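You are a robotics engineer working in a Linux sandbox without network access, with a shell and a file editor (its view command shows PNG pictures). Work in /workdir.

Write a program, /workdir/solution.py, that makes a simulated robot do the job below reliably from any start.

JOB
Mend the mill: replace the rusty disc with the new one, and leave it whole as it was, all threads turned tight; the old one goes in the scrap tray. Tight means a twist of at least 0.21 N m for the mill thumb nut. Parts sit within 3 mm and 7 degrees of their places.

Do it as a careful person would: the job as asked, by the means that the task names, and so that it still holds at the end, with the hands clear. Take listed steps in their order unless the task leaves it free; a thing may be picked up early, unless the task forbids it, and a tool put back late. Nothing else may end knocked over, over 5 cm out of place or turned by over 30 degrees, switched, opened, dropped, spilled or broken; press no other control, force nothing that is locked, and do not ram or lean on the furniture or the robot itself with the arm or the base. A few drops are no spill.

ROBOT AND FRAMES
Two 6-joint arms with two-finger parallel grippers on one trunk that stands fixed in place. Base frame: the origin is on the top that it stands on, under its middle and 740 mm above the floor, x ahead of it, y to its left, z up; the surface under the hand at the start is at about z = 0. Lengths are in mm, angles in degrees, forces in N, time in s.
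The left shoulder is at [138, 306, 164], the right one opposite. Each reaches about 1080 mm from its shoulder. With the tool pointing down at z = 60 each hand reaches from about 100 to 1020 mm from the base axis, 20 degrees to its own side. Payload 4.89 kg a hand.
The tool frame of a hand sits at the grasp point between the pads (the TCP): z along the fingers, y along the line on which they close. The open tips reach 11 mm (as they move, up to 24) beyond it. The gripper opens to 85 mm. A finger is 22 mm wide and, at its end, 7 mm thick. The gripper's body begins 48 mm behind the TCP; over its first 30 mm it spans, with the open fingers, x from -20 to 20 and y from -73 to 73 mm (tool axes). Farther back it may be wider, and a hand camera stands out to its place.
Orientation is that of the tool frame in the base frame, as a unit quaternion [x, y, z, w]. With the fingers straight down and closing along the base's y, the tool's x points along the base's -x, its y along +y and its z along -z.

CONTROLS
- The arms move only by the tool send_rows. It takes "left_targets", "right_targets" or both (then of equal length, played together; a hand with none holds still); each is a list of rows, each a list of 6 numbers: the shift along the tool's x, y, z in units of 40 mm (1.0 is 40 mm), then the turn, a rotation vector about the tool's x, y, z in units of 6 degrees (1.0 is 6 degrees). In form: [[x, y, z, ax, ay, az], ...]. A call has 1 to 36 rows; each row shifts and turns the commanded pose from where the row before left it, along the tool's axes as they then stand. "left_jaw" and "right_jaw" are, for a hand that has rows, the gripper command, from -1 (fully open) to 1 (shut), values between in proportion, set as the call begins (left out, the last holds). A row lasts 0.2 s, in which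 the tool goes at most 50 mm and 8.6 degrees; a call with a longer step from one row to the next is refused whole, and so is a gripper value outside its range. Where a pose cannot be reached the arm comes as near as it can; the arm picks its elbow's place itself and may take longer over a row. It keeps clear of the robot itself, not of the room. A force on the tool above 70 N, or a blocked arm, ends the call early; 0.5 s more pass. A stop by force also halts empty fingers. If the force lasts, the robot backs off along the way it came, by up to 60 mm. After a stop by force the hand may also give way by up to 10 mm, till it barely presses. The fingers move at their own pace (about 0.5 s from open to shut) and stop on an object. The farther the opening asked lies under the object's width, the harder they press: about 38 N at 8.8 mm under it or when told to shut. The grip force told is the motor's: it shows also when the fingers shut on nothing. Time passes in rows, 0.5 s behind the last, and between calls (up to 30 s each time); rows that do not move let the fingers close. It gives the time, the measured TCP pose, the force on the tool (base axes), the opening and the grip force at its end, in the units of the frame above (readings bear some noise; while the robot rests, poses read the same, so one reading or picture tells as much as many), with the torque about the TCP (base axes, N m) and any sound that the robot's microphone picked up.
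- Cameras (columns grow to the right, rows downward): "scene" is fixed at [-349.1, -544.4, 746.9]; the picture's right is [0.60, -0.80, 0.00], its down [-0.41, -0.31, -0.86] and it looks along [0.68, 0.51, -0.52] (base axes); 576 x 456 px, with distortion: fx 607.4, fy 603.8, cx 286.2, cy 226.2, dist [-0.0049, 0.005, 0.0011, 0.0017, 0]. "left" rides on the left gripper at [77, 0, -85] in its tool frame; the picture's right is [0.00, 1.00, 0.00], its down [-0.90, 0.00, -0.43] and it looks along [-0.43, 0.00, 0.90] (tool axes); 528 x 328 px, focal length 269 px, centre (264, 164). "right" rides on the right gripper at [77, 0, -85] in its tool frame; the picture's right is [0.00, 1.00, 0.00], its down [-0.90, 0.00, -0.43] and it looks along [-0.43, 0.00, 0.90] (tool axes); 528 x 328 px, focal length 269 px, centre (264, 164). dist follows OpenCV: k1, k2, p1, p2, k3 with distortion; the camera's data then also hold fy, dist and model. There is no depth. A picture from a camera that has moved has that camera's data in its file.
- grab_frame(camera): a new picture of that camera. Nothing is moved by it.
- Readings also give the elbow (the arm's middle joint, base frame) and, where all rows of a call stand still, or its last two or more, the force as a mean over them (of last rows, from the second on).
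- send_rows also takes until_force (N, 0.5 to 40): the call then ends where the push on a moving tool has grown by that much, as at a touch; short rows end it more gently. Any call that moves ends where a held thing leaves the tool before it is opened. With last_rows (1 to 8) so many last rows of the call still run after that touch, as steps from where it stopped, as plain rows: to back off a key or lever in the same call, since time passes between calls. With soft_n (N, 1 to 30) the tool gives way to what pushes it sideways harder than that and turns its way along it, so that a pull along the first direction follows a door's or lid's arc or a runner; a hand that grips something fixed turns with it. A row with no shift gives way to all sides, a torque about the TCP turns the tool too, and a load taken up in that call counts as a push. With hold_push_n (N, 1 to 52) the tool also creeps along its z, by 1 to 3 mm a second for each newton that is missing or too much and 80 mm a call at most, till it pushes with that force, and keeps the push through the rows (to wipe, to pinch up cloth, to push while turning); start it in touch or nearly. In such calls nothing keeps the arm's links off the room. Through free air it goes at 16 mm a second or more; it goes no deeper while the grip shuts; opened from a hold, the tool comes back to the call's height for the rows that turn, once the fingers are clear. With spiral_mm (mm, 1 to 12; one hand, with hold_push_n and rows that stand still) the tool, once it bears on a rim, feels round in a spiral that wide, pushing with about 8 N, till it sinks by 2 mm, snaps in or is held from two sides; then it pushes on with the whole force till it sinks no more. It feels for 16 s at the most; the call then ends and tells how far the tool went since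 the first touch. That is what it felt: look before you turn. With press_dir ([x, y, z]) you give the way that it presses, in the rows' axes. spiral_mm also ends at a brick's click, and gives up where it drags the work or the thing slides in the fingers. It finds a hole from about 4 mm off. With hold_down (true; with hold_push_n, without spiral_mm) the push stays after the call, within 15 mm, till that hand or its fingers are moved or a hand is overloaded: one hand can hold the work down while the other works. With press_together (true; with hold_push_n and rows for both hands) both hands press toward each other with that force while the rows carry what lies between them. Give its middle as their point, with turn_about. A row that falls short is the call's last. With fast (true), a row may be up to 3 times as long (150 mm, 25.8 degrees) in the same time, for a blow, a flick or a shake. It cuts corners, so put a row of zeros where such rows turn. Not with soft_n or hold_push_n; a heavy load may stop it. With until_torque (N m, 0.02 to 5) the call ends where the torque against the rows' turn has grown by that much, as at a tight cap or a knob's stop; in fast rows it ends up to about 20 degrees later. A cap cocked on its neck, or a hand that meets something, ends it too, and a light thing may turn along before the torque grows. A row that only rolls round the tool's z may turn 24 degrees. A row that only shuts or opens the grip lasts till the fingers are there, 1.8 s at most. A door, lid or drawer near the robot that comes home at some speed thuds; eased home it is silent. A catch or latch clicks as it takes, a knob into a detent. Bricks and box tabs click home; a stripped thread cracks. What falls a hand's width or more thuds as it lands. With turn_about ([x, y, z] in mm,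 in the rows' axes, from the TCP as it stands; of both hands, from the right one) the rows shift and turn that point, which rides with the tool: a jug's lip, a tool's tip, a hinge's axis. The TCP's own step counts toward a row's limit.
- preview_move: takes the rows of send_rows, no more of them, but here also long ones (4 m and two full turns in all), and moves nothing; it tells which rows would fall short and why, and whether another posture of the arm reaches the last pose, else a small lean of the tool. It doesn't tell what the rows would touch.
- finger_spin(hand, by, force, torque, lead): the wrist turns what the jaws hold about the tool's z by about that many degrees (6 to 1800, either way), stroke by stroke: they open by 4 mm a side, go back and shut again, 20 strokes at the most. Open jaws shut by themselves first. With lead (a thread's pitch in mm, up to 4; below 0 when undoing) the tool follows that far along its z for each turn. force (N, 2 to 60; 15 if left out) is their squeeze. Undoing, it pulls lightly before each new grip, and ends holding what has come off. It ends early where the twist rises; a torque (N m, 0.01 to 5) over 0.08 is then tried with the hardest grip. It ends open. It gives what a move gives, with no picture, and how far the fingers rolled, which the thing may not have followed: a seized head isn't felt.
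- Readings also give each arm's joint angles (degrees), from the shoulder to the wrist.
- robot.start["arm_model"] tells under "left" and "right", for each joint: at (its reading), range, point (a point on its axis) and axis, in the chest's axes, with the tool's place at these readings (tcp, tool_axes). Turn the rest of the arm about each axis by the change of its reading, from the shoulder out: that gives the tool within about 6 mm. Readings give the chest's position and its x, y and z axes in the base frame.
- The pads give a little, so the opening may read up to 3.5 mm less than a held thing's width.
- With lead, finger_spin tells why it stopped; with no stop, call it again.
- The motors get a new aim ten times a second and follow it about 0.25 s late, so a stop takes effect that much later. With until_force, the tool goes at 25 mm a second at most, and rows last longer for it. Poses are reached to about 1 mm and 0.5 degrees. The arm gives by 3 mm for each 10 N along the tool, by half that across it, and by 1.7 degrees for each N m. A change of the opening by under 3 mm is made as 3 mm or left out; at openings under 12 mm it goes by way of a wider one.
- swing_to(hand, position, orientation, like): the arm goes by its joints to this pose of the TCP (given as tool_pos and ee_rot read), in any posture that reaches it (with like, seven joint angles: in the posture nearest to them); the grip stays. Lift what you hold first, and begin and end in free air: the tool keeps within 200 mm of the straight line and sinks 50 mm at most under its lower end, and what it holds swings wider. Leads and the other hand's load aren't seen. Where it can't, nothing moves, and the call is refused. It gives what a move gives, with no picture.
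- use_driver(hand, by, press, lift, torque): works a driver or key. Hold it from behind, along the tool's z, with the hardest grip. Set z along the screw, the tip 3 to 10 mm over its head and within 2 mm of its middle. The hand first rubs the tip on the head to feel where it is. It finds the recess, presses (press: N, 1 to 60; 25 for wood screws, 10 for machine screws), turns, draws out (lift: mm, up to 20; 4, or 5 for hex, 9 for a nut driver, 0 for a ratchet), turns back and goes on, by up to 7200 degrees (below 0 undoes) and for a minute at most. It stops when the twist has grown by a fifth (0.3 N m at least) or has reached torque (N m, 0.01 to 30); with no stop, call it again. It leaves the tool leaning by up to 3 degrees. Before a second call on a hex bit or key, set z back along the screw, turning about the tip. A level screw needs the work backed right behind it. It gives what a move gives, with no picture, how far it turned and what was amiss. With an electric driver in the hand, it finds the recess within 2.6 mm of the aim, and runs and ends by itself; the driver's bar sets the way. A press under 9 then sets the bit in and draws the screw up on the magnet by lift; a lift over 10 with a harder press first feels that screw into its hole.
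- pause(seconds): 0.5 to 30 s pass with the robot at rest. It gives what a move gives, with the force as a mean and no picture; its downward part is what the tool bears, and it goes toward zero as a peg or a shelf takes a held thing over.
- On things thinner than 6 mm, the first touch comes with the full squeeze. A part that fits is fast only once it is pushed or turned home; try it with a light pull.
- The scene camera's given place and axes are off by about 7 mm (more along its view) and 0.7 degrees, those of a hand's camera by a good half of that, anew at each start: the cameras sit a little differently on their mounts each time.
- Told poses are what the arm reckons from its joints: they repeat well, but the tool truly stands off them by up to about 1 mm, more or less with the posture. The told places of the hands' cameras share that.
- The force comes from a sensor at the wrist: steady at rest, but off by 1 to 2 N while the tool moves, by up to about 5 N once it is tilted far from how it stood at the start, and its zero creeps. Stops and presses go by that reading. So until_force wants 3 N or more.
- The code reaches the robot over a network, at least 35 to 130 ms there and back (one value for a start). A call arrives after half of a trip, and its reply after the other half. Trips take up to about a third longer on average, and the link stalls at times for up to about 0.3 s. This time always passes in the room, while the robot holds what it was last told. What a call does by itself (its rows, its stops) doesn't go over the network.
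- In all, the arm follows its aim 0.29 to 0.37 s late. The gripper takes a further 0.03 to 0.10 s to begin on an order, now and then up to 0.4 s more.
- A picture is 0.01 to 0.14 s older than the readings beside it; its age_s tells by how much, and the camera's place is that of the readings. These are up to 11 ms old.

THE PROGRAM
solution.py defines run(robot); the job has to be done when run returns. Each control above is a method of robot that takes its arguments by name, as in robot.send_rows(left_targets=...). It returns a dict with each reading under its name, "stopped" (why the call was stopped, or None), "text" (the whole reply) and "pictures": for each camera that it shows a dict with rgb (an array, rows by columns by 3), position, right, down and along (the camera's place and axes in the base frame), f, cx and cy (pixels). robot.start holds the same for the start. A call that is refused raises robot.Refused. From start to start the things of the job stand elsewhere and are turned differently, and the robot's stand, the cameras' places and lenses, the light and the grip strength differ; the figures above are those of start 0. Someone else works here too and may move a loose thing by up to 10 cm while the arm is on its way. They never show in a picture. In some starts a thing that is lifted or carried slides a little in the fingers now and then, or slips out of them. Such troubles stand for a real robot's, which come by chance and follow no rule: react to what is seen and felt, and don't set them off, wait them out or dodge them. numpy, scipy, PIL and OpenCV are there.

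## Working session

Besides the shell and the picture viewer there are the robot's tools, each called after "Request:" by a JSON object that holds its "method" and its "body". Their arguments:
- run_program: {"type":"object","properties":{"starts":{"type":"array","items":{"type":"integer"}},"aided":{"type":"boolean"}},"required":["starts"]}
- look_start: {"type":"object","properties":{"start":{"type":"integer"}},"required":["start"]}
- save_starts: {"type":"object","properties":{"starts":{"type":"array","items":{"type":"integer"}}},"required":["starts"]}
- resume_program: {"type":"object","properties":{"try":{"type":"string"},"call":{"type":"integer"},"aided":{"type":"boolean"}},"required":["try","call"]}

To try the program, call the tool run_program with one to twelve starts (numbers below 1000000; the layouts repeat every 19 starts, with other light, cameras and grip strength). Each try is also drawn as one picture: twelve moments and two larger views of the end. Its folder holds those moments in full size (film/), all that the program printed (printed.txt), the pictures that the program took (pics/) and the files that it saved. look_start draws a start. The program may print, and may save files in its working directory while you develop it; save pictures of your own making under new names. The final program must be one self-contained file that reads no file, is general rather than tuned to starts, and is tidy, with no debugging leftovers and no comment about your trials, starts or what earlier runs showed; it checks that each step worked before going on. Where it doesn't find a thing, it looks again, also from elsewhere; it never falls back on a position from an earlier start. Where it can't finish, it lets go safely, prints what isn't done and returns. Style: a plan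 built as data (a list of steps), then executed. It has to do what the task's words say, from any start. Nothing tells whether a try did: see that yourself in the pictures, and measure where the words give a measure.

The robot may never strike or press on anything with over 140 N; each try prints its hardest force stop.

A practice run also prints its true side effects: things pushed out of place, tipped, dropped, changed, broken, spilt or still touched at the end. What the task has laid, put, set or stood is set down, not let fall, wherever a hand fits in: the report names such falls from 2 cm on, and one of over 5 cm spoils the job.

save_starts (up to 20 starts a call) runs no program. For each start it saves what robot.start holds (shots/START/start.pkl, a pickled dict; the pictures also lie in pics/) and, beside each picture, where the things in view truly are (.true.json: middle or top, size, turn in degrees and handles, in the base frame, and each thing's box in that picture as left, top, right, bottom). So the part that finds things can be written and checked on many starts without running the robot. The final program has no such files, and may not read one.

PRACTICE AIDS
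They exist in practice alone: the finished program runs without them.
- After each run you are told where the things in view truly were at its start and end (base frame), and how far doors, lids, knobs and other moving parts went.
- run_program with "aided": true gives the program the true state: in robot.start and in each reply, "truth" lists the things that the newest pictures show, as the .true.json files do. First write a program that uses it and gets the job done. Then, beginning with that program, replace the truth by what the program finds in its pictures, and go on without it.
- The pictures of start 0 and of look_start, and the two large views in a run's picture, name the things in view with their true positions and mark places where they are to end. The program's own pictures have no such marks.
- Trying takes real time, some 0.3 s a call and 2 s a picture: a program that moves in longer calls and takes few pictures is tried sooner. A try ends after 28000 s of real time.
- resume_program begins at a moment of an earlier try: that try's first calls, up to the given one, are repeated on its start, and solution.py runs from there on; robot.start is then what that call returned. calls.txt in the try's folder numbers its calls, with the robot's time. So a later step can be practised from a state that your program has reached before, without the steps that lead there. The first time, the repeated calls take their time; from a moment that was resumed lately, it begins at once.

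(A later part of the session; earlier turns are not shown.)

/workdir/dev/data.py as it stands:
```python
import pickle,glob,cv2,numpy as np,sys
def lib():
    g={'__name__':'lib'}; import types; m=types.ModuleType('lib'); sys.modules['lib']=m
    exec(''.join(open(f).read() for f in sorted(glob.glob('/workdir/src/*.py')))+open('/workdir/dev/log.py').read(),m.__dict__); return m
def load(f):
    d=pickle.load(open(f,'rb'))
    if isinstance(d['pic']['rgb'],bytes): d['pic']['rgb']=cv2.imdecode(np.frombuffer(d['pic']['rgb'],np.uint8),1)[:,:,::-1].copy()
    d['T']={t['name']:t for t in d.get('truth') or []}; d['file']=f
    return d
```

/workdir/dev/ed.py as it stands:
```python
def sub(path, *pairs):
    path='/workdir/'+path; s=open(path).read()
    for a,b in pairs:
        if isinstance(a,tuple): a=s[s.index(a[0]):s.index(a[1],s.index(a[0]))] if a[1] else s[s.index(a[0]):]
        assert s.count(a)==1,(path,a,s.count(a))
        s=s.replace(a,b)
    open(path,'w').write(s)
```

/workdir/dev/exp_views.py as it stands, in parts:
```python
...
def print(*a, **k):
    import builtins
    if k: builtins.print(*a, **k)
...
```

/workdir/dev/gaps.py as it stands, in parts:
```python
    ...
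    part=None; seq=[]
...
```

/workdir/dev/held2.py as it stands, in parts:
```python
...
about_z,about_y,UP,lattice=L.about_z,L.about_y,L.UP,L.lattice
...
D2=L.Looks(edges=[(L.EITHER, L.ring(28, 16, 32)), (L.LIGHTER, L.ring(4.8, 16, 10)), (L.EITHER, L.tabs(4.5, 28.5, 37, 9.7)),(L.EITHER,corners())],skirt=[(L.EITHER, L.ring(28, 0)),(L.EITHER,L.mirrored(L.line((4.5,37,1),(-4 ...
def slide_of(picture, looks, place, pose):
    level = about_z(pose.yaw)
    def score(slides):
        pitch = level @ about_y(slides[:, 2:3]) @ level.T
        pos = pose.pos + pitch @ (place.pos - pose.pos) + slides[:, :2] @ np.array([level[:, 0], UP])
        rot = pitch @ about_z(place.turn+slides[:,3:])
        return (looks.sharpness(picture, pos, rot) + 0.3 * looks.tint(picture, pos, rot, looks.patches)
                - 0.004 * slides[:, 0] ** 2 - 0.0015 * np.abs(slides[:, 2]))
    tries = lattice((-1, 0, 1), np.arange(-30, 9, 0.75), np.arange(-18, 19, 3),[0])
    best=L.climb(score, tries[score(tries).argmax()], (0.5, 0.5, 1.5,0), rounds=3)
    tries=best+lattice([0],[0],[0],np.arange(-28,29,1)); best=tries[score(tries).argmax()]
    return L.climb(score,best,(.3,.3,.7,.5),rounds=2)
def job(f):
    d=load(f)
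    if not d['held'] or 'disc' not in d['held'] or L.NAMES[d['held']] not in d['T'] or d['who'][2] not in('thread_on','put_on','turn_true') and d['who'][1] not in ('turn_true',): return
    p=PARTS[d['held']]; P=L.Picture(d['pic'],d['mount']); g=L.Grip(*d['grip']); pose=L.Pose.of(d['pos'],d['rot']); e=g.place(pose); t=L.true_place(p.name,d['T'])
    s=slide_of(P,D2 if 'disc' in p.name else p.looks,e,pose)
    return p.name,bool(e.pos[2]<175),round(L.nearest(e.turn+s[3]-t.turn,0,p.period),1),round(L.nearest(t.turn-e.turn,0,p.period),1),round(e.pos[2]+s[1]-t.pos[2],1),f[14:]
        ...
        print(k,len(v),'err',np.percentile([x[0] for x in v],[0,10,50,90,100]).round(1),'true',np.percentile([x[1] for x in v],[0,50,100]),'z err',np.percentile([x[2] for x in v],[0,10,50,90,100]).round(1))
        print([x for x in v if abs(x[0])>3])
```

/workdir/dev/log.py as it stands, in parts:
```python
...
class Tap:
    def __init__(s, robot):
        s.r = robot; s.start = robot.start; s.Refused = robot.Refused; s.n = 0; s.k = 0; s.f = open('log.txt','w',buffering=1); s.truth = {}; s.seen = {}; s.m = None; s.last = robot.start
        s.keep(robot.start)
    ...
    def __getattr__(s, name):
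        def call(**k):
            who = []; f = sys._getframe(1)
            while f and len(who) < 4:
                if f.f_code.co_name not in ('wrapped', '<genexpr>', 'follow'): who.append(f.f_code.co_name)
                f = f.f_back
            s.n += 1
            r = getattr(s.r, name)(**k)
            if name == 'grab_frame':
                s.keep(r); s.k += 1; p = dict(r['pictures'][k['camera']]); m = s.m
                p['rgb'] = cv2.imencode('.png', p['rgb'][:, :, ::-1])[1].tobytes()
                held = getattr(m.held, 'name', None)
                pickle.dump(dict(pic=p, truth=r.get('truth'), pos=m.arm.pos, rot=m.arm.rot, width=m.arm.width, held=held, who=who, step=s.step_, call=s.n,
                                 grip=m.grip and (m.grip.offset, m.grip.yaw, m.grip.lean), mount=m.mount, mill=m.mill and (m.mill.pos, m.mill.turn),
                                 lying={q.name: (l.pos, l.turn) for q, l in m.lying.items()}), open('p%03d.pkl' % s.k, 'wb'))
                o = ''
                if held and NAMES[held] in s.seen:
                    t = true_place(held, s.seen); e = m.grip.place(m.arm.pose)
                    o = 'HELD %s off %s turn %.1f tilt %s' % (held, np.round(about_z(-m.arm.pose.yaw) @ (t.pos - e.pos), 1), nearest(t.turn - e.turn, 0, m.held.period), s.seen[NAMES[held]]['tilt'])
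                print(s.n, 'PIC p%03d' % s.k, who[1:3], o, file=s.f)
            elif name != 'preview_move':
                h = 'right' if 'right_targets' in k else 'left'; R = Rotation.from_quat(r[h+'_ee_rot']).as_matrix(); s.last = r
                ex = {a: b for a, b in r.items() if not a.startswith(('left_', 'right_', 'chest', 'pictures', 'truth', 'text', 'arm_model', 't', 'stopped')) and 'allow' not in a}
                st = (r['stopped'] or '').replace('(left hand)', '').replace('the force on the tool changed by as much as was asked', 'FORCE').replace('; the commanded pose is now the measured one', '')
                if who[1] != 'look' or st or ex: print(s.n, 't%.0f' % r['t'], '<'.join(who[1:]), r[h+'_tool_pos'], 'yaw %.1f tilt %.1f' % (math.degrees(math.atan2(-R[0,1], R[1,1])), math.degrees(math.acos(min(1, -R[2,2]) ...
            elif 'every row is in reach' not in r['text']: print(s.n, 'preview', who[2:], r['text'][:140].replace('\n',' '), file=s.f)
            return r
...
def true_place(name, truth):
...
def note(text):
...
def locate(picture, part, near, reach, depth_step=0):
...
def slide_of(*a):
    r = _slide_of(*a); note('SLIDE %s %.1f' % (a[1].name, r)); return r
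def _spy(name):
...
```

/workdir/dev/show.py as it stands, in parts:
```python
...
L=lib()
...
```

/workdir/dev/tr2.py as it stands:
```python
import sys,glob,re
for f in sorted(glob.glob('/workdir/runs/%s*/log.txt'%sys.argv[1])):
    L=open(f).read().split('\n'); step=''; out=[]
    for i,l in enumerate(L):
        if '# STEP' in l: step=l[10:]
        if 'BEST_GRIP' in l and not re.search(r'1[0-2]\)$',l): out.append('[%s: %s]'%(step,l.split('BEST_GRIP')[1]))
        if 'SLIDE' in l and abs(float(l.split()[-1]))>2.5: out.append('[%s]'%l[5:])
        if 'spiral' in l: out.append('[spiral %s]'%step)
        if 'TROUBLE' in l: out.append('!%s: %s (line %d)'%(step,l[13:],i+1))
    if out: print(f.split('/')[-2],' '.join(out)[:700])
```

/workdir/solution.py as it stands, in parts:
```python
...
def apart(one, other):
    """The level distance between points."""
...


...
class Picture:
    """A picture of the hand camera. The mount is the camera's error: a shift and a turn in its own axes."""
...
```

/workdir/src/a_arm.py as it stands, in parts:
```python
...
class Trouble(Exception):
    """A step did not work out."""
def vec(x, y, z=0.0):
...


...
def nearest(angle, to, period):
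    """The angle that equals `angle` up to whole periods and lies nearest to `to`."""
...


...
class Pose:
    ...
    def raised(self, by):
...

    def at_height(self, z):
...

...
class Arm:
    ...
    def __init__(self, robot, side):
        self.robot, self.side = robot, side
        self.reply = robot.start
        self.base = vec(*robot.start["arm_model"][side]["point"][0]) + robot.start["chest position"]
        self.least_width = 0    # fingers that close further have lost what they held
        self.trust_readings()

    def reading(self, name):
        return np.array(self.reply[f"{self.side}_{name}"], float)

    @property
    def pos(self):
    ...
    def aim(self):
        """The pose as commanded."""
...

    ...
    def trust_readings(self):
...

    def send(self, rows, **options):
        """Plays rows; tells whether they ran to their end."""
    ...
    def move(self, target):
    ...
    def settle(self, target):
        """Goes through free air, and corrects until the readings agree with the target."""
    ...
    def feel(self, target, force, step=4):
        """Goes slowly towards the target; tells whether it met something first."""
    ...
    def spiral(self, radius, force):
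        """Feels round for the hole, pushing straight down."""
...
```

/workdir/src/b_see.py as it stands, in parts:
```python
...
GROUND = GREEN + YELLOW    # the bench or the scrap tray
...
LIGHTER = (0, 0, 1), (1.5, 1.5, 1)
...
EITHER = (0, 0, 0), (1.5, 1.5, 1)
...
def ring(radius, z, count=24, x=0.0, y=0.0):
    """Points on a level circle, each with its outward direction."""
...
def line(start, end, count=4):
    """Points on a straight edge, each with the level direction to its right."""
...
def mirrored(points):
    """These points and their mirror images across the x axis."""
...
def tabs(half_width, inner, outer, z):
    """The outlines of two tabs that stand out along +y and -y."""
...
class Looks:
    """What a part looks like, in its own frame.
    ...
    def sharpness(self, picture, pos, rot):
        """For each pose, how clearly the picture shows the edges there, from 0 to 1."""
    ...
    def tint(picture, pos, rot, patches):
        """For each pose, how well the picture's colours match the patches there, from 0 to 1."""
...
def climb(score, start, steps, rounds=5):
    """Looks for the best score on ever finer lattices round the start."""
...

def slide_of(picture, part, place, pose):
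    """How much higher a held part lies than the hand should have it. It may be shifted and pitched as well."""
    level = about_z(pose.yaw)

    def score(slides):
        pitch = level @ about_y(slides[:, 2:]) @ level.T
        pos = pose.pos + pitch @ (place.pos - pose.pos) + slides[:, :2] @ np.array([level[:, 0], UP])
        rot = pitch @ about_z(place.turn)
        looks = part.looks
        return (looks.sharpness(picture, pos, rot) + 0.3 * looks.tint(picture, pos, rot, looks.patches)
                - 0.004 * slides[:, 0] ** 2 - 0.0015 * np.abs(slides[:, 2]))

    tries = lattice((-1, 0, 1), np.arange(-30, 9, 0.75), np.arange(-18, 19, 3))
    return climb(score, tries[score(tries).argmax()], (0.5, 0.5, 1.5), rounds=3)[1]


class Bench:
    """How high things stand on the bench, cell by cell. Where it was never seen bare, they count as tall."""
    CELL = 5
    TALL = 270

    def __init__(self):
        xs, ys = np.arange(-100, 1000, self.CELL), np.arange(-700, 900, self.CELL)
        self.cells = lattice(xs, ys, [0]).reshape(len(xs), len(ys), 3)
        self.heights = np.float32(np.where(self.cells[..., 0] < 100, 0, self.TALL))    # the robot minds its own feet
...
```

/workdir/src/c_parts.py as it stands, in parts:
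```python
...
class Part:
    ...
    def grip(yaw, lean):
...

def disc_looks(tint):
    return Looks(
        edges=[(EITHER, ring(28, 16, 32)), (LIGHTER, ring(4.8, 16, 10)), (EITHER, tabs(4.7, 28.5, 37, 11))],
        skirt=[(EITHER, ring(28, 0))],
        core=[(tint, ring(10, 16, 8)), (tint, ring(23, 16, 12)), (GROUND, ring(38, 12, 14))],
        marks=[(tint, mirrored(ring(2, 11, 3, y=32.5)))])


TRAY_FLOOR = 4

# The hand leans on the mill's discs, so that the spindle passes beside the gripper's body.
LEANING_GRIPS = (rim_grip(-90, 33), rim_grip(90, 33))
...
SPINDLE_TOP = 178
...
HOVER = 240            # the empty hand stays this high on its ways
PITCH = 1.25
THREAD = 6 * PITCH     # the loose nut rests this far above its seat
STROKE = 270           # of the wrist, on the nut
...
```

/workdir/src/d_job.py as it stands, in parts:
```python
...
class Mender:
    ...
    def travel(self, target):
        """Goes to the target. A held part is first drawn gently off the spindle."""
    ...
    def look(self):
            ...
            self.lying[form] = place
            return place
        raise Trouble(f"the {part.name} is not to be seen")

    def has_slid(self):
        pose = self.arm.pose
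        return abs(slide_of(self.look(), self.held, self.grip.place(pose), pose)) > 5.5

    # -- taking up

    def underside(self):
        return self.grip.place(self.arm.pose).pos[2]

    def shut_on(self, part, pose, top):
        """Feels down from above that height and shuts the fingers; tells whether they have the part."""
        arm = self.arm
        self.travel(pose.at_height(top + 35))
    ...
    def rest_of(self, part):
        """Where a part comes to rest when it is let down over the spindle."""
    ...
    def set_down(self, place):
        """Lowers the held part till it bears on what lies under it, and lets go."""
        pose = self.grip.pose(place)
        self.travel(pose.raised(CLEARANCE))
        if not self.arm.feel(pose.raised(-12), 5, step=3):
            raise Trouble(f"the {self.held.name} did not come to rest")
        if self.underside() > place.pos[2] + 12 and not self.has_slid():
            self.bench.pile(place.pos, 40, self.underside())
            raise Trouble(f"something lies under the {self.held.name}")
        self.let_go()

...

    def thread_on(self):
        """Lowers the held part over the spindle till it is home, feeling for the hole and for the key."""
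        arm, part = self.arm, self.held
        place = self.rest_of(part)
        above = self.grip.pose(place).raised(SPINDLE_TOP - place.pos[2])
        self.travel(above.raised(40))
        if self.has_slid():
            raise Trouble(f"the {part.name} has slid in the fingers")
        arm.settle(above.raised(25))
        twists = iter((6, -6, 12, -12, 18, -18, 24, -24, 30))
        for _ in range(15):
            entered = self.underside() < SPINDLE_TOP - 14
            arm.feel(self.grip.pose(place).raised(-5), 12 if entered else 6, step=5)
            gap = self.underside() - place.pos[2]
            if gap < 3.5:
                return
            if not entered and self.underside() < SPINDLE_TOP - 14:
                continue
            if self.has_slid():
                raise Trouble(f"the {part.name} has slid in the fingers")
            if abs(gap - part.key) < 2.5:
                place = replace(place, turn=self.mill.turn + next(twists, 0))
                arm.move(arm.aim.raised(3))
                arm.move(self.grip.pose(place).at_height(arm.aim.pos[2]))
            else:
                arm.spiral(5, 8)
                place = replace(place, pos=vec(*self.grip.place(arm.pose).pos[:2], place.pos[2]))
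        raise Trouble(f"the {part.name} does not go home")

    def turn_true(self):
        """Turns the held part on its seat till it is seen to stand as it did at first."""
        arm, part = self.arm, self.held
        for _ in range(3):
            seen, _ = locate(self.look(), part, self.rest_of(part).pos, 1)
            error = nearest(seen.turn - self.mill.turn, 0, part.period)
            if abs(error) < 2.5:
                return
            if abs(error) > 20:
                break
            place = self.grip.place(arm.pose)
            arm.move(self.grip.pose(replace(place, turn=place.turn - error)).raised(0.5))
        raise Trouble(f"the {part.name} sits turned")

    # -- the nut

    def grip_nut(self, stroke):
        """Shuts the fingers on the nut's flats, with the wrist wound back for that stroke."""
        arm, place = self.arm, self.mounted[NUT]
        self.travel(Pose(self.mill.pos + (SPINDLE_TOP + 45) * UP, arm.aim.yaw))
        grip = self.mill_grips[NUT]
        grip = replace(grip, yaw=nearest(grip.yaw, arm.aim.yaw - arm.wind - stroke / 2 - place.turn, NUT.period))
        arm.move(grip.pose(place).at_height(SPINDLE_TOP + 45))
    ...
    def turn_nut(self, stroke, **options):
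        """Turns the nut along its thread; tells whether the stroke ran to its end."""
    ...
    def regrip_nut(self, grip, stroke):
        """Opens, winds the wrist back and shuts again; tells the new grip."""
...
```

```bash
cd /workdir && cat > /tmp/e.py <<'EOF'
import sys; sys.path.insert(0,'/workdir/dev')
from ed import sub
sub('src/a_arm.py',
 ('''        self.least_width = 0
        self.send([self.STILL] * 2, **{f"{self.side}_jaw": 1 - 2 * opening / 85})
''','''        self.least_width = 0
        for _ in range(3):
            if self.send([self.STILL] * 2, **{f"{self.side}_jaw": 1 - 2 * opening / 85}):
                return
            self.trust_readings()
        raise Trouble("the fingers are blocked")
'''))
sub('src/b_see.py',
 (('def slide_of','class Bench'),'''def slide_of(picture, part, place, pose):
    """How far a held part has risen and turned from where the hand should have it. It may also be askew."""
    level, looks = about_z(pose.yaw), part.looks

    def score(slides):
        shift, rise, pitch, turn = np.hsplit(slides, 4)
        attitude = level @ about_y(pitch) @ level.T
        pos = pose.pos + attitude @ (place.pos - pose.pos) + shift * level[:, 0] + rise * UP
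        rot = attitude @ about_z(place.turn + turn)
        doubt = 0.004 * shift ** 2 + 0.0015 * np.abs(pitch)
        return looks.sharpness(picture, pos, rot) + 0.3 * looks.tint(picture, pos, rot, looks.patches) - doubt[:, 0]

    tries = lattice((-1, 0, 1), np.arange(-30, 9, 0.75), np.arange(-18, 19, 3), [0])
    best = climb(score, tries[score(tries).argmax()], (0.5, 0.5, 1.5, 0), rounds=3)
    tries = best + lattice([0], [0], [0], np.arange(-28, 29))
    return best[1], tries[score(tries).argmax(), 3]


'''))
sub('src/c_parts.py',
 (('def disc_looks','TRAY_FLOOR = 4'),'''def disc_looks(tint):
    corners = lattice((-4.6, 4.6), (-37, 37), np.arange(2, 10, 1.5))
    return Looks(
        edges=[(EITHER, ring(28, 16, 32)), (LIGHTER, ring(4.8, 16, 10)), (EITHER, tabs(4.6, 28.5, 37, 10))],
        skirt=[(EITHER, ring(28, 0)), (EITHER, mirrored(line((4.6, 37, 0.6), (-4.6, 37, 0.6), 6))),
               (EITHER, np.hstack([corners, np.sign(corners) * (0.9, 0.4, 0)]))],
        core=[(tint, ring(10, 16, 8)), (tint, ring(23, 16, 12)), (GROUND, ring(38, 12, 14))],
        marks=[(tint, mirrored(ring(2, 10, 3, y=32.5)))])


'''))
sub('src/d_job.py',
 (('    def has_slid','    # -- taking up'),'''    def slide(self):
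        """How far the held part is seen to have risen and turned in the fingers."""
        pose = self.arm.pose
        return slide_of(self.look(), self.held, self.grip.place(pose), pose)

    def check_hold(self):
        rise, turn = self.slide()
        if abs(rise) > SLIDE:
            raise Trouble(f"the {self.held.name} has slid in the fingers")
        return rise, turn

'''),
 ('''place.pos[2] + 12 and not self.has_slid():''','''place.pos[2] + 12 and abs(self.slide()[0]) < SLIDE:'''),
 (('    def thread_on','    # -- the nut'),'''    def thread_on(self):
        """Lowers the held part over the spindle till it is home, feeling for the hole and for the key."""
        arm, part = self.arm, self.held
        place = self.rest_of(part)
        above = self.grip.pose(place).raised(SPINDLE_TOP - place.pos[2])
        self.travel(above.raised(40))
        self.check_hold()
        arm.settle(above.raised(25))
        twists, spirals, pushed_up = [0, 6, -6, 12, -12, 18, -18], [5, 5, 5, 7], 0
        while twists and spirals:
            entered = self.underside() < SPINDLE_TOP - 14
            arm.feel(self.grip.pose(place).raised(-5), 12 if entered else 6, step=5)
            gap = self.underside() + pushed_up - place.pos[2]
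            if gap < 3.5:
                return
            if not entered and self.underside() < SPINDLE_TOP - 14:
                continue
            rise, turn = self.check_hold()
            if gap < part.key + 2.5:
                pushed_up = max(rise, 0)
                place = replace(place, turn=self.mill.turn - turn + twists.pop(0))
                arm.move(arm.aim.raised(part.key + 3 - gap))
                arm.move(self.grip.pose(place).at_height(arm.aim.pos[2]))
            else:
                arm.spiral(spirals.pop(0), 8)
                place = replace(place, pos=vec(*self.grip.place(arm.pose).pos[:2], place.pos[2]))
        raise Trouble(f"the {part.name} does not go home")

    def turn_true(self):
        """Turns the held part on its seat till it is seen to stand as it did at first."""
        arm, part = self.arm, self.held
        for _ in range(3):
            place = self.grip.place(arm.pose)
            error = nearest(place.turn + self.slide()[1] - self.mill.turn, 0, part.period)
            if abs(error) < 2.5:
                return
            arm.move(self.grip.pose(replace(place, turn=place.turn - error)).raised(0.5))
        raise Trouble(f"the {part.name} sits turned")

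'''),
 ('''        for _ in range(15):
            if not self.turn_nut(-4''','''        if arm.wind < -90:
            self.regrip_nut(grip, -90)
        for _ in range(15):
            if not self.turn_nut(-4'''))
sub('src/c_parts.py',('PITCH = 1.25\n','SLIDE = 5.5            # a part that lies farther off in the fingers has slid\nPITCH = 1.25\n'))
sub('dev/log.py',("note('SLIDE %s %.1f' % (a[1].name, r))","note('SLIDE %s turn %.0f rise %.1f' % (a[1].name, r[1], r[0]))"))
EOF
python3 /tmp/e.py; cd dev; python3 - <<'EOF'
import re
s=open('held2.py').read()
s=s.replace("s=slide_of(P,D2 if 'disc' in p.name else p.looks,e,pose)","r,t_=L.slide_of(P,p,e,pose); s=[0,r,0,t_]").replace("'disc' not in d['held'] or ","").replace("print([x for x in v if abs(x[0])>3])","if k[0] not in('hopper','thumb nut'): print([(x[0],x[3]) for x in v if abs(x[0])>4])")
open('held2.py','w').write(s)
EOF
python3 held2.py 025 026 030 020 | sed 's/np.float64//g' | cut -c1-330; cat qs.py
```

```text
('auger', False) 34 err [-4.8 -4.  -0.2  1.8  3.4] true [-6.  -0.2  7.7] z err [-1.8 -0.9 -0.4  0.4  1.8]
[((-4.4), '020_start19/p035.pkl'), ((-4.8), '025_start70/p028.pkl'), ((-4.3), '030_start104/p026.pkl')]
('auger', True) 8 err [-2.7 -2.   1.   5.8  7.2] true [-7.2  -0.35  0.7 ] z err [  0.2   0.3   1.1  39.7 127. ]
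[((7.2), '026_start61/p032.pkl'), ((5.2), '030_start102/p027.pkl')]
('crank', False) 35 err [-0.8 -0.6  0.   0.8  2. ] true [-2.  -0.3  0.8] z err [-5.1 -4.  -1.8  0.   1.7]
[]
('crank', True) 46 err [-1.3 -0.7  0.2  1.1  1.6] true [-1.6 -0.3  1.4] z err [-26.4  -5.8  -1.5   0.4   2.3]
[]
('hopper', False) 36 err [-10.5  -7.6   0.2   7.4  12. ] true [-0.5  0.   4.7] z err [ -3.3  -2.7  -0.4   5.4 161. ]
('new disc', False) 42 err [-1.7 -0.8  0.   1.2  1.5] true [-1.6 -0.   3.7] z err [-1.9 -1.4 -0.7  0.4  2.5]
[]
('new disc', True) 14 err [-0.8 -0.1  0.4  1.2  1.3] true [-15.5 -14.3   3.8] z err [-1.9 -1.6 -1.1 -0.5  1. ]
[]
('runner', False) 39 err [-9.3 -2.3  0.1  1.1  1.8] true [-4.2 -0.1  3.3] z err [ -0.9  -0.4   0.5   1.1 203.5]
[((-9.3), '026_start66/p022.pkl')]
('runner', True) 58 err [-2.  -1.  -0.   1.4  2.2] true [-4.2  -0.05  4.3 ] z err [-0.7 -0.4  0.3  0.9  1.7]
[]
('thumb nut', False) 37 err [-6.2 -2.4  0.2  9.3 17.5] true [-1.5 -0.2  0.7] z err [-3.2 -2.2 -1.1  0.1  0.8]
import sys,glob,re,numpy as np,collections
D=collections.defaultdict(list)
for f in sum((glob.glob('/workdir/runs/%s*/log.txt'%a) for a in sys.argv[1:]),[]):
    for l in open(f):
        m=re.search(r'LOCATE ([a-z ]+) q ([\d.]+) .* reach 150 .*err \[(.*?)\] \S+ tilt (\d+)$',l.strip())
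        if m:
            e=np.array(m.group(3).split(),float); ok=np.hypot(*e[:2])<4 and abs(e[2])<6 and int(m.group(4))<5
            D[m.group(1),'true' if ok else 'tumbled' if int(m.group(4))>=5 else 'false'].append(float(m.group(2)))
for k in sorted(D):
    v=np.sort(D[k]); print(k,len(v),(v[:6].tolist(),np.median(v)) if k[1]=='true' else v[-6:].tolist())
```

```bash
cd /workdir/dev && cat > bench_chk.py <<'EOF'
from show import *
import collections
from multiprocessing import Pool
PARTS={p.name:p for p in (L.NUT,L.CRANK,L.HOPPER,L.AUGER,L.RUNNER,L.OLD_DISC,L.NEW_DISC)}
def job(f):
    d=load(f); out=[]
    if d['who'][1] not in('sight','guesses') or 'disc' not in d['step']: return out
    P=L.Picture(d['pic'],d['mount'])
    for n in ('new disc','rusty disc'):
        if n in d['T'] and n in d['step'] and d['T'][n]['tilt']<3 and d['T'][n]['centre'][2]<15:
            t=L.true_place(n,d['T']); wide=d['who'][1]=='guesses'; s,q=L.locate(P,PARTS[n],P.target if wide else L.vec(*d['pos'][:2]),450 if wide else 150)
            out.append((n,wide,L.apart(s.pos,t.pos),L.nearest(s.turn-t.turn,0,180),q))
    return out
if __name__=='__main__':
    R=collections.defaultdict(list)
    with Pool(2) as pool:
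        for o in pool.map(job,sorted(sum((glob.glob('/workdir/runs/%s*/p*.pkl'%a) for a in sys.argv[1:]),[]))):
            for r in o: R[r[:2]].append(r[2:])
    for k,v in sorted(R.items()): v=np.array(v); print(k,len(v),*[np.percentile(v[:,i],[0,5,50,95,100]).round(2) for i in range(3)])
EOF
python3 bench_chk.py 025 030; cd ..; cat src/*.py dev/log.py > solution.py; sed -i "s/s.last = r$/s.last = r/; s/and 'allow' not in a}/and 'allow' not in a and 'so far' not in a}/" dev/log.py; cat src/*.py dev/log.py > solution.py; sed -i "s/if 'spiral' in l: out.append('\[spiral %s\]'%step)/if 'limit' in l: out.append('LIMIT line %d'%(i+1))/; s/>2.5: out/>4.5: out/" dev/tr2.py
```

```text
('new disc', False) 37 [0.12 0.22 0.82 1.79 2.15] [-1.12 -0.9   0.    1.07  1.38] [0.32 0.42 0.53 0.58 0.59]
('new disc', True) 24 [0.39 0.46 1.02 2.91 4.14] [-1.25 -0.88  0.    0.75  1.12] [0.3  0.31 0.43 0.53 0.55]
('rusty disc', False) 49 [0.26 0.41 0.93 1.43 1.64] [-1.   -0.7   0.    0.95  1.25] [0.44 0.47 0.52 0.57 0.57]
('rusty disc', True) 1 [940.38 940.38 940.38 940.38 940.38] [4.88 4.88 4.88 4.88 4.88] [0.07 0.07 0.07 0.07 0.07]
```

Request:
{"method": "run_program", "body": {"starts": [108,101,112,113,114,115,116,117,118,119,120,121], "aided": true}}

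```text
start 108: the program ran to its end; ended at 799 s after 479 calls; force stops 0; side effects: none; picture: runs/031_start108/film.png
truly, at the start (base frame, mm): new disc middle [143.0, 217.0, 8.0], turned -33.0 degrees; mill runner middle [270.0, 140.0, 74.0], turned -90.0 degrees; feed auger middle [270.0, 140.0, 115.0], turned -90.0 degrees; corn hopper middle [270.0, 140.0, 89.0], turned -90.0 degrees; mill crank middle [270.0, 100.0, 170.0], turned -90.0 degrees; mill thumb nut middle [270.0, 140.0, 171.0], turned -90.0 degrees; scrap top [330.0, 440.0, 4.0], turned -90.0 degrees; corn mill leaflet middle [510.0, -121.0, 133.0], turned -84.0 degrees; scrap tray middle [330.0, 440.0, 13.0], turned -90.0 degrees
truly, at the end (base frame, mm): new disc middle [143.0, 217.0, 8.0], turned -33.0 degrees; mill runner middle [481.0, 350.0, 13.0], turned -89.0 degrees; feed auger middle [360.0, 619.0, 38.0], turned -89.0 degrees; corn hopper middle [510.0, 622.0, 50.0], turned -90.0 degrees; mill crank middle [390.0, 251.0, 26.0], turned -90.0 degrees; mill thumb nut middle [481.0, 471.0, 9.0], turned -180.0 degrees; rusty disc middle [333.0, 440.0, 12.0], turned -69.0 degrees; scrap top [330.0, 440.0, 4.0], turned -90.0 degrees; corn mill leaflet middle [510.0, -121.0, 133.0], turned -84.0 degrees
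Could not take off the auger: the part slipped out of the fingers.
Could not put the rusty disc in the scrap tray: the part slipped out of the fingers.
Could not put the rusty disc in the scrap tray: the rusty disc is not to be seen.
Could not put the rusty disc in the scrap tray: the rusty disc is not to be found within reach.
Could not put the rusty disc in the scrap tray: the rusty disc is not to be found within reach.
Could not put the rusty disc in the scrap tray: the rusty disc is not to be found within reach.
Could not put the rusty disc in the scrap tray: the rusty disc is not to be found within reach.
Could not put the rusty disc in the scrap tray: the rusty disc is not to be found within reach.
Could not put the rusty disc in the scrap tray: the rusty disc is not to be found within reach.
Could not put the rusty disc in the scrap tray: the rusty disc is not to be found within reach.
Could not put the rusty disc in the scrap tray: the rusty disc is not to be found within reach.
Not done: put the rusty disc in the scrap tray; put on the new disc; put on the runner; put on the auger; put on the hopper; put on the crank; put on the thumb nut; screw the thumb nut tight; check the mill and draw the hand clear.

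start 101: the program ran to its end; ended at 861 s after 528 calls; force stops 0; side effects: none; picture: runs/031_start101/film.png
truly, at the start (base frame, mm): new disc middle [243.0, -198.0, 8.0], turned 133.0 degrees; mill runner middle [370.0, -110.0, 74.0], turned -90.0 degrees; feed auger middle [370.0, -110.0, 115.0], turned -90.0 degrees; corn hopper middle [370.0, -110.0, 89.0], turned -90.0 degrees; mill crank middle [370.0, -150.0, 170.0], turned -90.0 degrees; mill thumb nut middle [370.0, -110.0, 171.0], turned -90.0 degrees; scrap top [430.0, 190.0, 4.0], turned -90.0 degrees; corn mill leaflet middle [656.0, -369.0, 133.0], turned -83.0 degrees; scrap tray middle [430.0, 190.0, 13.0], turned -90.0 degrees
truly, at the end (base frame, mm): new disc middle [370.0, -109.0, 54.0], turned 90.0 degrees; mill runner middle [370.0, -110.0, 74.0], turned -90.0 degrees; feed auger middle [370.0, -110.0, 115.0], turned -89.0 degrees; corn hopper middle [370.0, -110.0, 89.0], turned -90.0 degrees; mill crank middle [369.0, -149.0, 170.0], turned -91.0 degrees; mill thumb nut middle [370.0, -110.0, 171.0], turned 158.0 degrees; rusty disc middle [431.0, 191.0, 12.0], turned -45.0 degrees; scrap top [430.0, 190.0, 4.0], turned -90.0 degrees; scrap tray middle [430.0, 190.0, 13.0], turned -90.0 degrees
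Could not put on the auger: the part slipped out of the fingers.
Could not put on the auger: the auger does not go home.
Could not put on the auger: the part slipped out of the fingers.
The mill is mended.

start 112: the program ran to its end; ended at 822 s after 495 calls; force stops 0; side effects: none; picture: runs/031_start112/film.png
truly, at the start (base frame, mm): new disc middle [337.0, -46.0, 8.0], turned 37.0 degrees; mill runner middle [420.0, 90.0, 74.0], turned -90.0 degrees; feed auger middle [420.0, 90.0, 115.0], turned -90.0 degrees; corn hopper middle [420.0, 90.0, 89.0], turned -90.0 degrees; mill crank middle [420.0, 50.0, 170.0], turned -90.0 degrees; mill thumb nut middle [420.0, 90.0, 171.0], turned -90.0 degrees; scrap top [480.0, 390.0, 4.0], turned -90.0 degrees; corn mill leaflet middle [717.0, -231.0, 133.0], turned -93.0 degrees; scrap tray middle [480.0, 390.0, 13.0], turned -90.0 degrees
truly, at the end (base frame, mm): new disc middle [420.0, 90.0, 54.0], turned -89.0 degrees; mill runner middle [419.0, 90.0, 74.0], turned -90.0 degrees; feed auger middle [420.0, 90.0, 115.0], turned -146.0 degrees; corn hopper middle [420.0, 90.0, 89.0], turned -90.0 degrees; mill crank middle [420.0, 51.0, 170.0], turned -89.0 degrees; mill thumb nut middle [420.0, 90.0, 171.0], turned 142.0 degrees; rusty disc middle [480.0, 390.0, 12.0], turned -90.0 degrees; scrap top [480.0, 390.0, 4.0], turned -90.0 degrees
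Could not put on the auger: the part slipped out of the fingers.
The mill is mended.

start 113: the program ran to its end; ended at 703 s after 419 calls; force stops 0; side effects: none; picture: runs/031_start113/film.png
truly, at the start (base frame, mm): new disc middle [338.0, -88.0, 8.0], turned -15.0 degrees; mill runner middle [420.0, 90.0, 74.0], turned -90.0 degrees; feed auger middle [420.0, 90.0, 115.0], turned -90.0 degrees; corn hopper middle [420.0, 90.0, 89.0], turned -90.0 degrees; mill crank middle [420.0, 50.0, 170.0], turned -90.0 degrees; mill thumb nut middle [420.0, 90.0, 171.0], turned -90.0 degrees; scrap top [480.0, 390.0, 4.0], turned -90.0 degrees; scrap tray middle [480.0, 390.0, 13.0], turned -90.0 degrees; corn mill leaflet middle [641.0, -266.0, 133.0], turned -76.0 degrees
truly, at the end (base frame, mm): new disc middle [420.0, 91.0, 54.0], turned -90.0 degrees; mill runner middle [420.0, 90.0, 74.0], turned -90.0 degrees; feed auger middle [420.0, 90.0, 115.0], turned -94.0 degrees; corn hopper middle [421.0, 91.0, 89.0], turned -89.0 degrees; mill crank middle [418.0, 51.0, 170.0], turned -93.0 degrees; mill thumb nut middle [420.0, 90.0, 171.0], turned 149.0 degrees; rusty disc middle [480.0, 393.0, 12.0], turned -95.0 degrees; scrap top [480.0, 390.0, 4.0], turned -90.0 degrees
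The mill is mended.

start 114: the program ran to its end; ended at 738 s after 433 calls; force stops 0; side effects: none; picture: runs/031_start114/film.png
truly, at the start (base frame, mm): new disc middle [207.0, -25.0, 8.0], turned -167.0 degrees; mill runner middle [320.0, 90.0, 74.0], turned -90.0 degrees; feed auger middle [320.0, 90.0, 115.0], turned -90.0 degrees; corn hopper middle [320.0, 90.0, 89.0], turned -90.0 degrees; mill crank middle [320.0, 50.0, 170.0], turned -90.0 degrees; mill thumb nut middle [320.0, 90.0, 171.0], turned -90.0 degrees; scrap top [380.0, 390.0, 4.0], turned -90.0 degrees; corn mill leaflet middle [507.0, -264.0, 133.0], turned -102.0 degrees
truly, at the end (base frame, mm): new disc middle [320.0, 91.0, 54.0], turned 91.0 degrees; mill runner middle [320.0, 90.0, 74.0], turned -89.0 degrees; feed auger middle [320.0, 90.0, 115.0], turned -90.0 degrees; corn hopper middle [320.0, 89.0, 89.0], turned -91.0 degrees; mill crank middle [320.0, 51.0, 170.0], turned -90.0 degrees; mill thumb nut middle [320.0, 90.0, 171.0], turned 161.0 degrees; rusty disc middle [381.0, 390.0, 12.0], turned -90.0 degrees; scrap top [380.0, 390.0, 4.0], turned -90.0 degrees; scrap tray middle [380.0, 390.0, 13.0], turned -90.0 degrees
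Could not put on the hopper: the part slipped out of the fingers.
The mill is mended.

start 115: the program ran to its end; ended at 779 s after 452 calls; force stops 0; side effects: none; picture: runs/031_start115/film.png
truly, at the start (base frame, mm): new disc middle [244.0, -193.0, 8.0], turned -52.0 degrees; feed auger middle [270.0, 40.0, 115.0], turned -90.0 degrees; corn hopper middle [270.0, 40.0, 89.0], turned -90.0 degrees; mill crank middle [270.0, 0.0, 170.0], turned -90.0 degrees; mill thumb nut middle [270.0, 40.0, 171.0], turned -90.0 degrees; scrap top [330.0, 340.0, 4.0], turned -90.0 degrees; corn mill leaflet middle [551.0, -181.0, 133.0], turned -96.0 degrees; scrap tray middle [330.0, 340.0, 13.0], turned -90.0 degrees
truly, at the end (base frame, mm): new disc middle [270.0, 40.0, 54.0], turned -91.0 degrees; mill runner middle [270.0, 40.0, 74.0], turned -91.0 degrees; feed auger middle [270.0, 40.0, 115.0], turned -94.0 degrees; corn hopper middle [270.0, 40.0, 89.0], turned -89.0 degrees; mill crank middle [269.0, 1.0, 170.0], turned -91.0 degrees; mill thumb nut middle [270.0, 40.0, 171.0], turned 159.0 degrees; rusty disc middle [330.0, 339.0, 12.0], turned -90.0 degrees; scrap top [330.0, 340.0, 4.0], turned -90.0 degrees; scrap tray middle [330.0, 340.0, 13.0], turned -90.0 degrees
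Could not take off the runner: the part slipped out of the fingers.
The mill is mended.

start 116: the program ran to its end; ended at 745 s after 457 calls; force stops 0; side effects: none; picture: runs/031_start116/film.png
truly, at the start (base frame, mm): new disc middle [271.0, -240.0, 8.0], turned -38.0 degrees; feed auger middle [270.0, -110.0, 115.0], turned -90.0 degrees; corn hopper middle [270.0, -110.0, 89.0], turned -90.0 degrees; mill crank middle [270.0, -150.0, 170.0], turned -90.0 degrees; mill thumb nut middle [270.0, -110.0, 171.0], turned -90.0 degrees; scrap top [330.0, 190.0, 4.0], turned -90.0 degrees; corn mill leaflet middle [483.0, -380.0, 133.0], turned -91.0 degrees; scrap tray middle [330.0, 190.0, 13.0], turned -90.0 degrees
truly, at the end (base frame, mm): new disc middle [270.0, -111.0, 54.0], turned -90.0 degrees; mill runner middle [270.0, -110.0, 74.0], turned -90.0 degrees; feed auger middle [270.0, -110.0, 115.0], turned -90.0 degrees; corn hopper middle [271.0, -111.0, 89.0], turned -90.0 degrees; mill crank middle [269.0, -149.0, 170.0], turned -91.0 degrees; mill thumb nut middle [270.0, -110.0, 171.0], turned 162.0 degrees; rusty disc middle [330.0, 191.0, 12.0], turned -90.0 degrees; scrap top [330.0, 190.0, 4.0], turned -90.0 degrees; scrap tray middle [330.0, 190.0, 13.0], turned -90.0 degrees
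Could not put on the new disc: the part slipped out of the fingers.
The mill is mended.

start 117: the program ran to its end; ended at 715 s after 421 calls; force stops 0; side effects: none; picture: runs/031_start117/film.png
truly, at the start (base frame, mm): new disc middle [323.0, -214.0, 8.0], turned -131.0 degrees; feed auger middle [220.0, -60.0, 115.0], turned -90.0 degrees; corn hopper middle [220.0, -60.0, 89.0], turned -90.0 degrees; mill crank middle [220.0, -100.0, 170.0], turned -90.0 degrees; mill thumb nut middle [220.0, -60.0, 171.0], turned -90.0 degrees; scrap top [280.0, 240.0, 4.0], turned -90.0 degrees; corn mill leaflet middle [506.0, -370.0, 133.0], turned -85.0 degrees
truly, at the end (base frame, mm): new disc middle [220.0, -61.0, 54.0], turned 90.0 degrees; mill runner middle [220.0, -60.0, 74.0], turned -90.0 degrees; feed auger middle [220.0, -60.0, 115.0], turned -90.0 degrees; corn hopper middle [219.0, -60.0, 89.0], turned -90.0 degrees; mill crank middle [220.0, -99.0, 170.0], turned -90.0 degrees; mill thumb nut middle [220.0, -60.0, 171.0], turned 165.0 degrees; rusty disc middle [279.0, 240.0, 12.0], turned -180.0 degrees; scrap top [280.0, 240.0, 4.0], turned -90.0 degrees; scrap tray middle [280.0, 240.0, 13.0], turned -90.0 degrees
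The mill is mended.

start 118: the program ran to its end; ended at 667 s after 414 calls; force stops 0; side effects: none; picture: runs/031_start118/film.png
truly, at the start (base frame, mm): new disc middle [182.0, -216.0, 8.0], turned 33.0 degrees; mill runner middle [220.0, -60.0, 74.0], turned -90.0 degrees; feed auger middle [220.0, -60.0, 115.0], turned -90.0 degrees; corn hopper middle [220.0, -60.0, 89.0], turned -90.0 degrees; mill crank middle [220.0, -100.0, 170.0], turned -90.0 degrees; mill thumb nut middle [220.0, -60.0, 171.0], turned -90.0 degrees; scrap top [280.0, 240.0, 4.0], turned -90.0 degrees; corn mill leaflet middle [453.0, -319.0, 133.0], turned -109.0 degrees; scrap tray middle [280.0, 240.0, 13.0], turned -90.0 degrees
truly, at the end (base frame, mm): new disc middle [220.0, -59.0, 54.0], turned -89.0 degrees; mill runner middle [220.0, -60.0, 74.0], turned -90.0 degrees; feed auger middle [220.0, -60.0, 115.0], turned -90.0 degrees; corn hopper middle [220.0, -61.0, 89.0], turned -90.0 degrees; mill crank middle [220.0, -99.0, 170.0], turned -90.0 degrees; mill thumb nut middle [220.0, -60.0, 171.0], turned 163.0 degrees; rusty disc middle [280.0, 241.0, 12.0], turned 180.0 degrees; scrap top [280.0, 240.0, 4.0], turned -90.0 degrees; scrap tray middle [280.0, 240.0, 13.0], turned -90.0 degrees
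The mill is mended.

start 119: the program ran to its end; ended at 712 s after 439 calls; force stops 0; side effects: none; picture: runs/031_start119/film.png
truly, at the start (base frame, mm): new disc middle [365.0, -89.0, 8.0], turned -68.0 degrees; feed auger middle [370.0, 140.0, 115.0], turned -90.0 degrees; corn hopper middle [370.0, 140.0, 89.0], turned -90.0 degrees; mill crank middle [370.0, 100.0, 170.0], turned -90.0 degrees; mill thumb nut middle [370.0, 140.0, 171.0], turned -90.0 degrees; scrap top [430.0, 440.0, 4.0], turned -90.0 degrees; corn mill leaflet middle [630.0, -87.0, 133.0], turned -77.0 degrees; scrap tray middle [430.0, 440.0, 13.0], turned -90.0 degrees
truly, at the end (base frame, mm): new disc middle [370.0, 141.0, 54.0], turned -91.0 degrees; mill runner middle [370.0, 140.0, 74.0], turned -90.0 degrees; feed auger middle [370.0, 140.0, 115.0], turned -90.0 degrees; corn hopper middle [369.0, 139.0, 89.0], turned -90.0 degrees; mill crank middle [370.0, 101.0, 170.0], turned -90.0 degrees; mill thumb nut middle [370.0, 140.0, 171.0], turned 161.0 degrees; rusty disc middle [428.0, 440.0, 12.0], turned -90.0 degrees; scrap top [430.0, 440.0, 4.0], turned -90.0 degrees
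The mill is mended.

start 120: the program ran to its end; ended at 701 s after 421 calls; force stops 0; side effects: none; picture: runs/031_start120/film.png
truly, at the start (base frame, mm): new disc middle [243.0, -198.0, 8.0], turned 133.0 degrees; mill runner middle [370.0, -110.0, 74.0], turned -90.0 degrees; feed auger middle [370.0, -110.0, 115.0], turned -90.0 degrees; corn hopper middle [370.0, -110.0, 89.0], turned -90.0 degrees; mill crank middle [370.0, -150.0, 170.0], turned -90.0 degrees; mill thumb nut middle [370.0, -110.0, 171.0], turned -90.0 degrees; scrap top [430.0, 190.0, 4.0], turned -90.0 degrees; corn mill leaflet middle [656.0, -369.0, 133.0], turned -83.0 degrees; scrap tray middle [430.0, 190.0, 13.0], turned -90.0 degrees
truly, at the end (base frame, mm): new disc middle [370.0, -110.0, 54.0], turned 89.0 degrees; mill runner middle [370.0, -110.0, 74.0], turned -90.0 degrees; feed auger middle [370.0, -110.0, 115.0], turned -90.0 degrees; corn hopper middle [370.0, -110.0, 89.0], turned -91.0 degrees; mill crank middle [370.0, -149.0, 170.0], turned -89.0 degrees; mill thumb nut middle [370.0, -110.0, 171.0], turned 162.0 degrees; rusty disc middle [431.0, 191.0, 12.0], turned -45.0 degrees; scrap top [430.0, 190.0, 4.0], turned -90.0 degrees; scrap tray middle [430.0, 190.0, 13.0], turned -90.0 degrees
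The mill is mended.

start 121: the program ran to its end; ended at 711 s after 425 calls; force stops 0; side effects: none; picture: runs/031_start121/film.png
truly, at the start (base frame, mm): new disc middle [261.0, -34.0, 8.0], turned -80.0 degrees; mill runner middle [420.0, 40.0, 74.0], turned -90.0 degrees; feed auger middle [420.0, 40.0, 115.0], turned -90.0 degrees; corn hopper middle [420.0, 40.0, 89.0], turned -90.0 degrees; mill crank middle [420.0, 0.0, 170.0], turned -90.0 degrees; mill thumb nut middle [420.0, 40.0, 171.0], turned -90.0 degrees; scrap top [480.0, 340.0, 4.0], turned -90.0 degrees; scrap tray middle [480.0, 340.0, 13.0], turned -90.0 degrees; corn mill leaflet middle [680.0, -231.0, 133.0], turned -105.0 degrees
truly, at the end (base frame, mm): new disc middle [420.0, 41.0, 54.0], turned -91.0 degrees; mill runner middle [420.0, 40.0, 74.0], turned -89.0 degrees; feed auger middle [420.0, 40.0, 115.0], turned -89.0 degrees; corn hopper middle [420.0, 40.0, 89.0], turned -91.0 degrees; mill crank middle [420.0, 1.0, 170.0], turned -90.0 degrees; mill thumb nut middle [420.0, 40.0, 171.0], turned 158.0 degrees; rusty disc middle [480.0, 341.0, 12.0], turned -90.0 degrees; scrap top [480.0, 340.0, 4.0], turned -90.0 degrees
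Could not put on the runner: the fingers did not get the runner.
The mill is mended.
```

```bash
cd /workdir && python3 dev/tr2.py 031; python3 dev/gaps.py 031 | cut -c1-120
```

```text
031_start101 !put on the auger: the part slipped out of the fingers (line 245) !put on the auger: the auger does not go home (line 306) !put on the auger: the part slipped out of the fingers (line 328)
031_start108 !take off the auger: the part slipped out of the fingers (line 145) !put the rusty disc in the scrap tray: the part slipped out of the fingers (line 203) !put the rusty disc in the scrap tray: the rusty disc is not to be seen (line 243) !put the rusty disc in the scrap tray: the rusty disc is not to be found within reach (line 267) !put the rusty disc in the scrap tray: the rusty disc is not to be found within reach (line 291) !put the rusty disc in the scrap tray: the rusty disc is not to be found within reach (line 315) !put the rusty disc in the scrap tray: the rusty disc is not to be found within reach (line 339) !put the rusty disc in the scrap tray: the rusty disc is not to be found wi
031_start112 !put on the auger: the part slipped out of the fingers (line 248) [SLIDE auger turn -16 rise -5.0]
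031_start114 !put on the hopper: the part slipped out of the fingers (line 269)
031_start115 !take off the runner: the part slipped out of the fingers (line 161)
031_start116 !put on the new disc: the part slipped out of the fingers (line 224)
031_start119 [SLIDE new disc turn -4 rise -5.1]
031_start121 !put on the runner: the fingers did not get the runner (line 225)
new disc [-0.5 -0.4  0.2  2.9  3.1]
runner [-0.9  -0.8  -0.2   0.35  0.4 ]
auger [-0.9   -0.845  0.2    3.705  5.3  ]
hopper [-0.9  -0.85 -0.2   0.2   0.2 ]
crank [-1.1  -1.05 -0.5   0.05  0.1 ]
thumb nut [-1.  -0.9 -0.3 -0.1  0. ]
start101 auger [6.5, 6.2, 6.1, 5.5, 5.8, 5.1, 5.1, 5.3]
start101 auger [8.5, 7.8, 6.5, 7.5, 1.1]
start112 runner [98.4, 83.1, 's', -0.7]
start112 auger [7.9, 7.9, 7.9, 2.4]
start113 auger [18.3, 18.0, 's', -0.9]
start113 crank [23.6, 's', 0.0]
start114 new disc [20.0, 9.8, 2.7]
start114 runner [99.8, -0.2]
start114 crank [8.0, -0.3]
start115 new disc [65.2, 0.5]
start115 runner [100.1, 0.2]
start115 thumb nut [7.4, 's', -0.2]
start116 new disc [130.3, 's', 0.1]
start116 auger [18.3, 0.4]
start117 new disc [130.5, 's', -0.2]
start117 runner [100.1, 84.5, 's', 0.4]
start117 auger [18.4, 18.2, 's', -0.8]
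start118 runner [115.6, 's', 0.3]
start119 new disc [118.9, 's', 9.9, 3.1]
start120 new disc [114.9, 0.2]
start120 runner [99.3, 83.9, 's', -0.5]
start121 new disc [81.5, -0.3]
start121 runner [83.8, -0.9]
```

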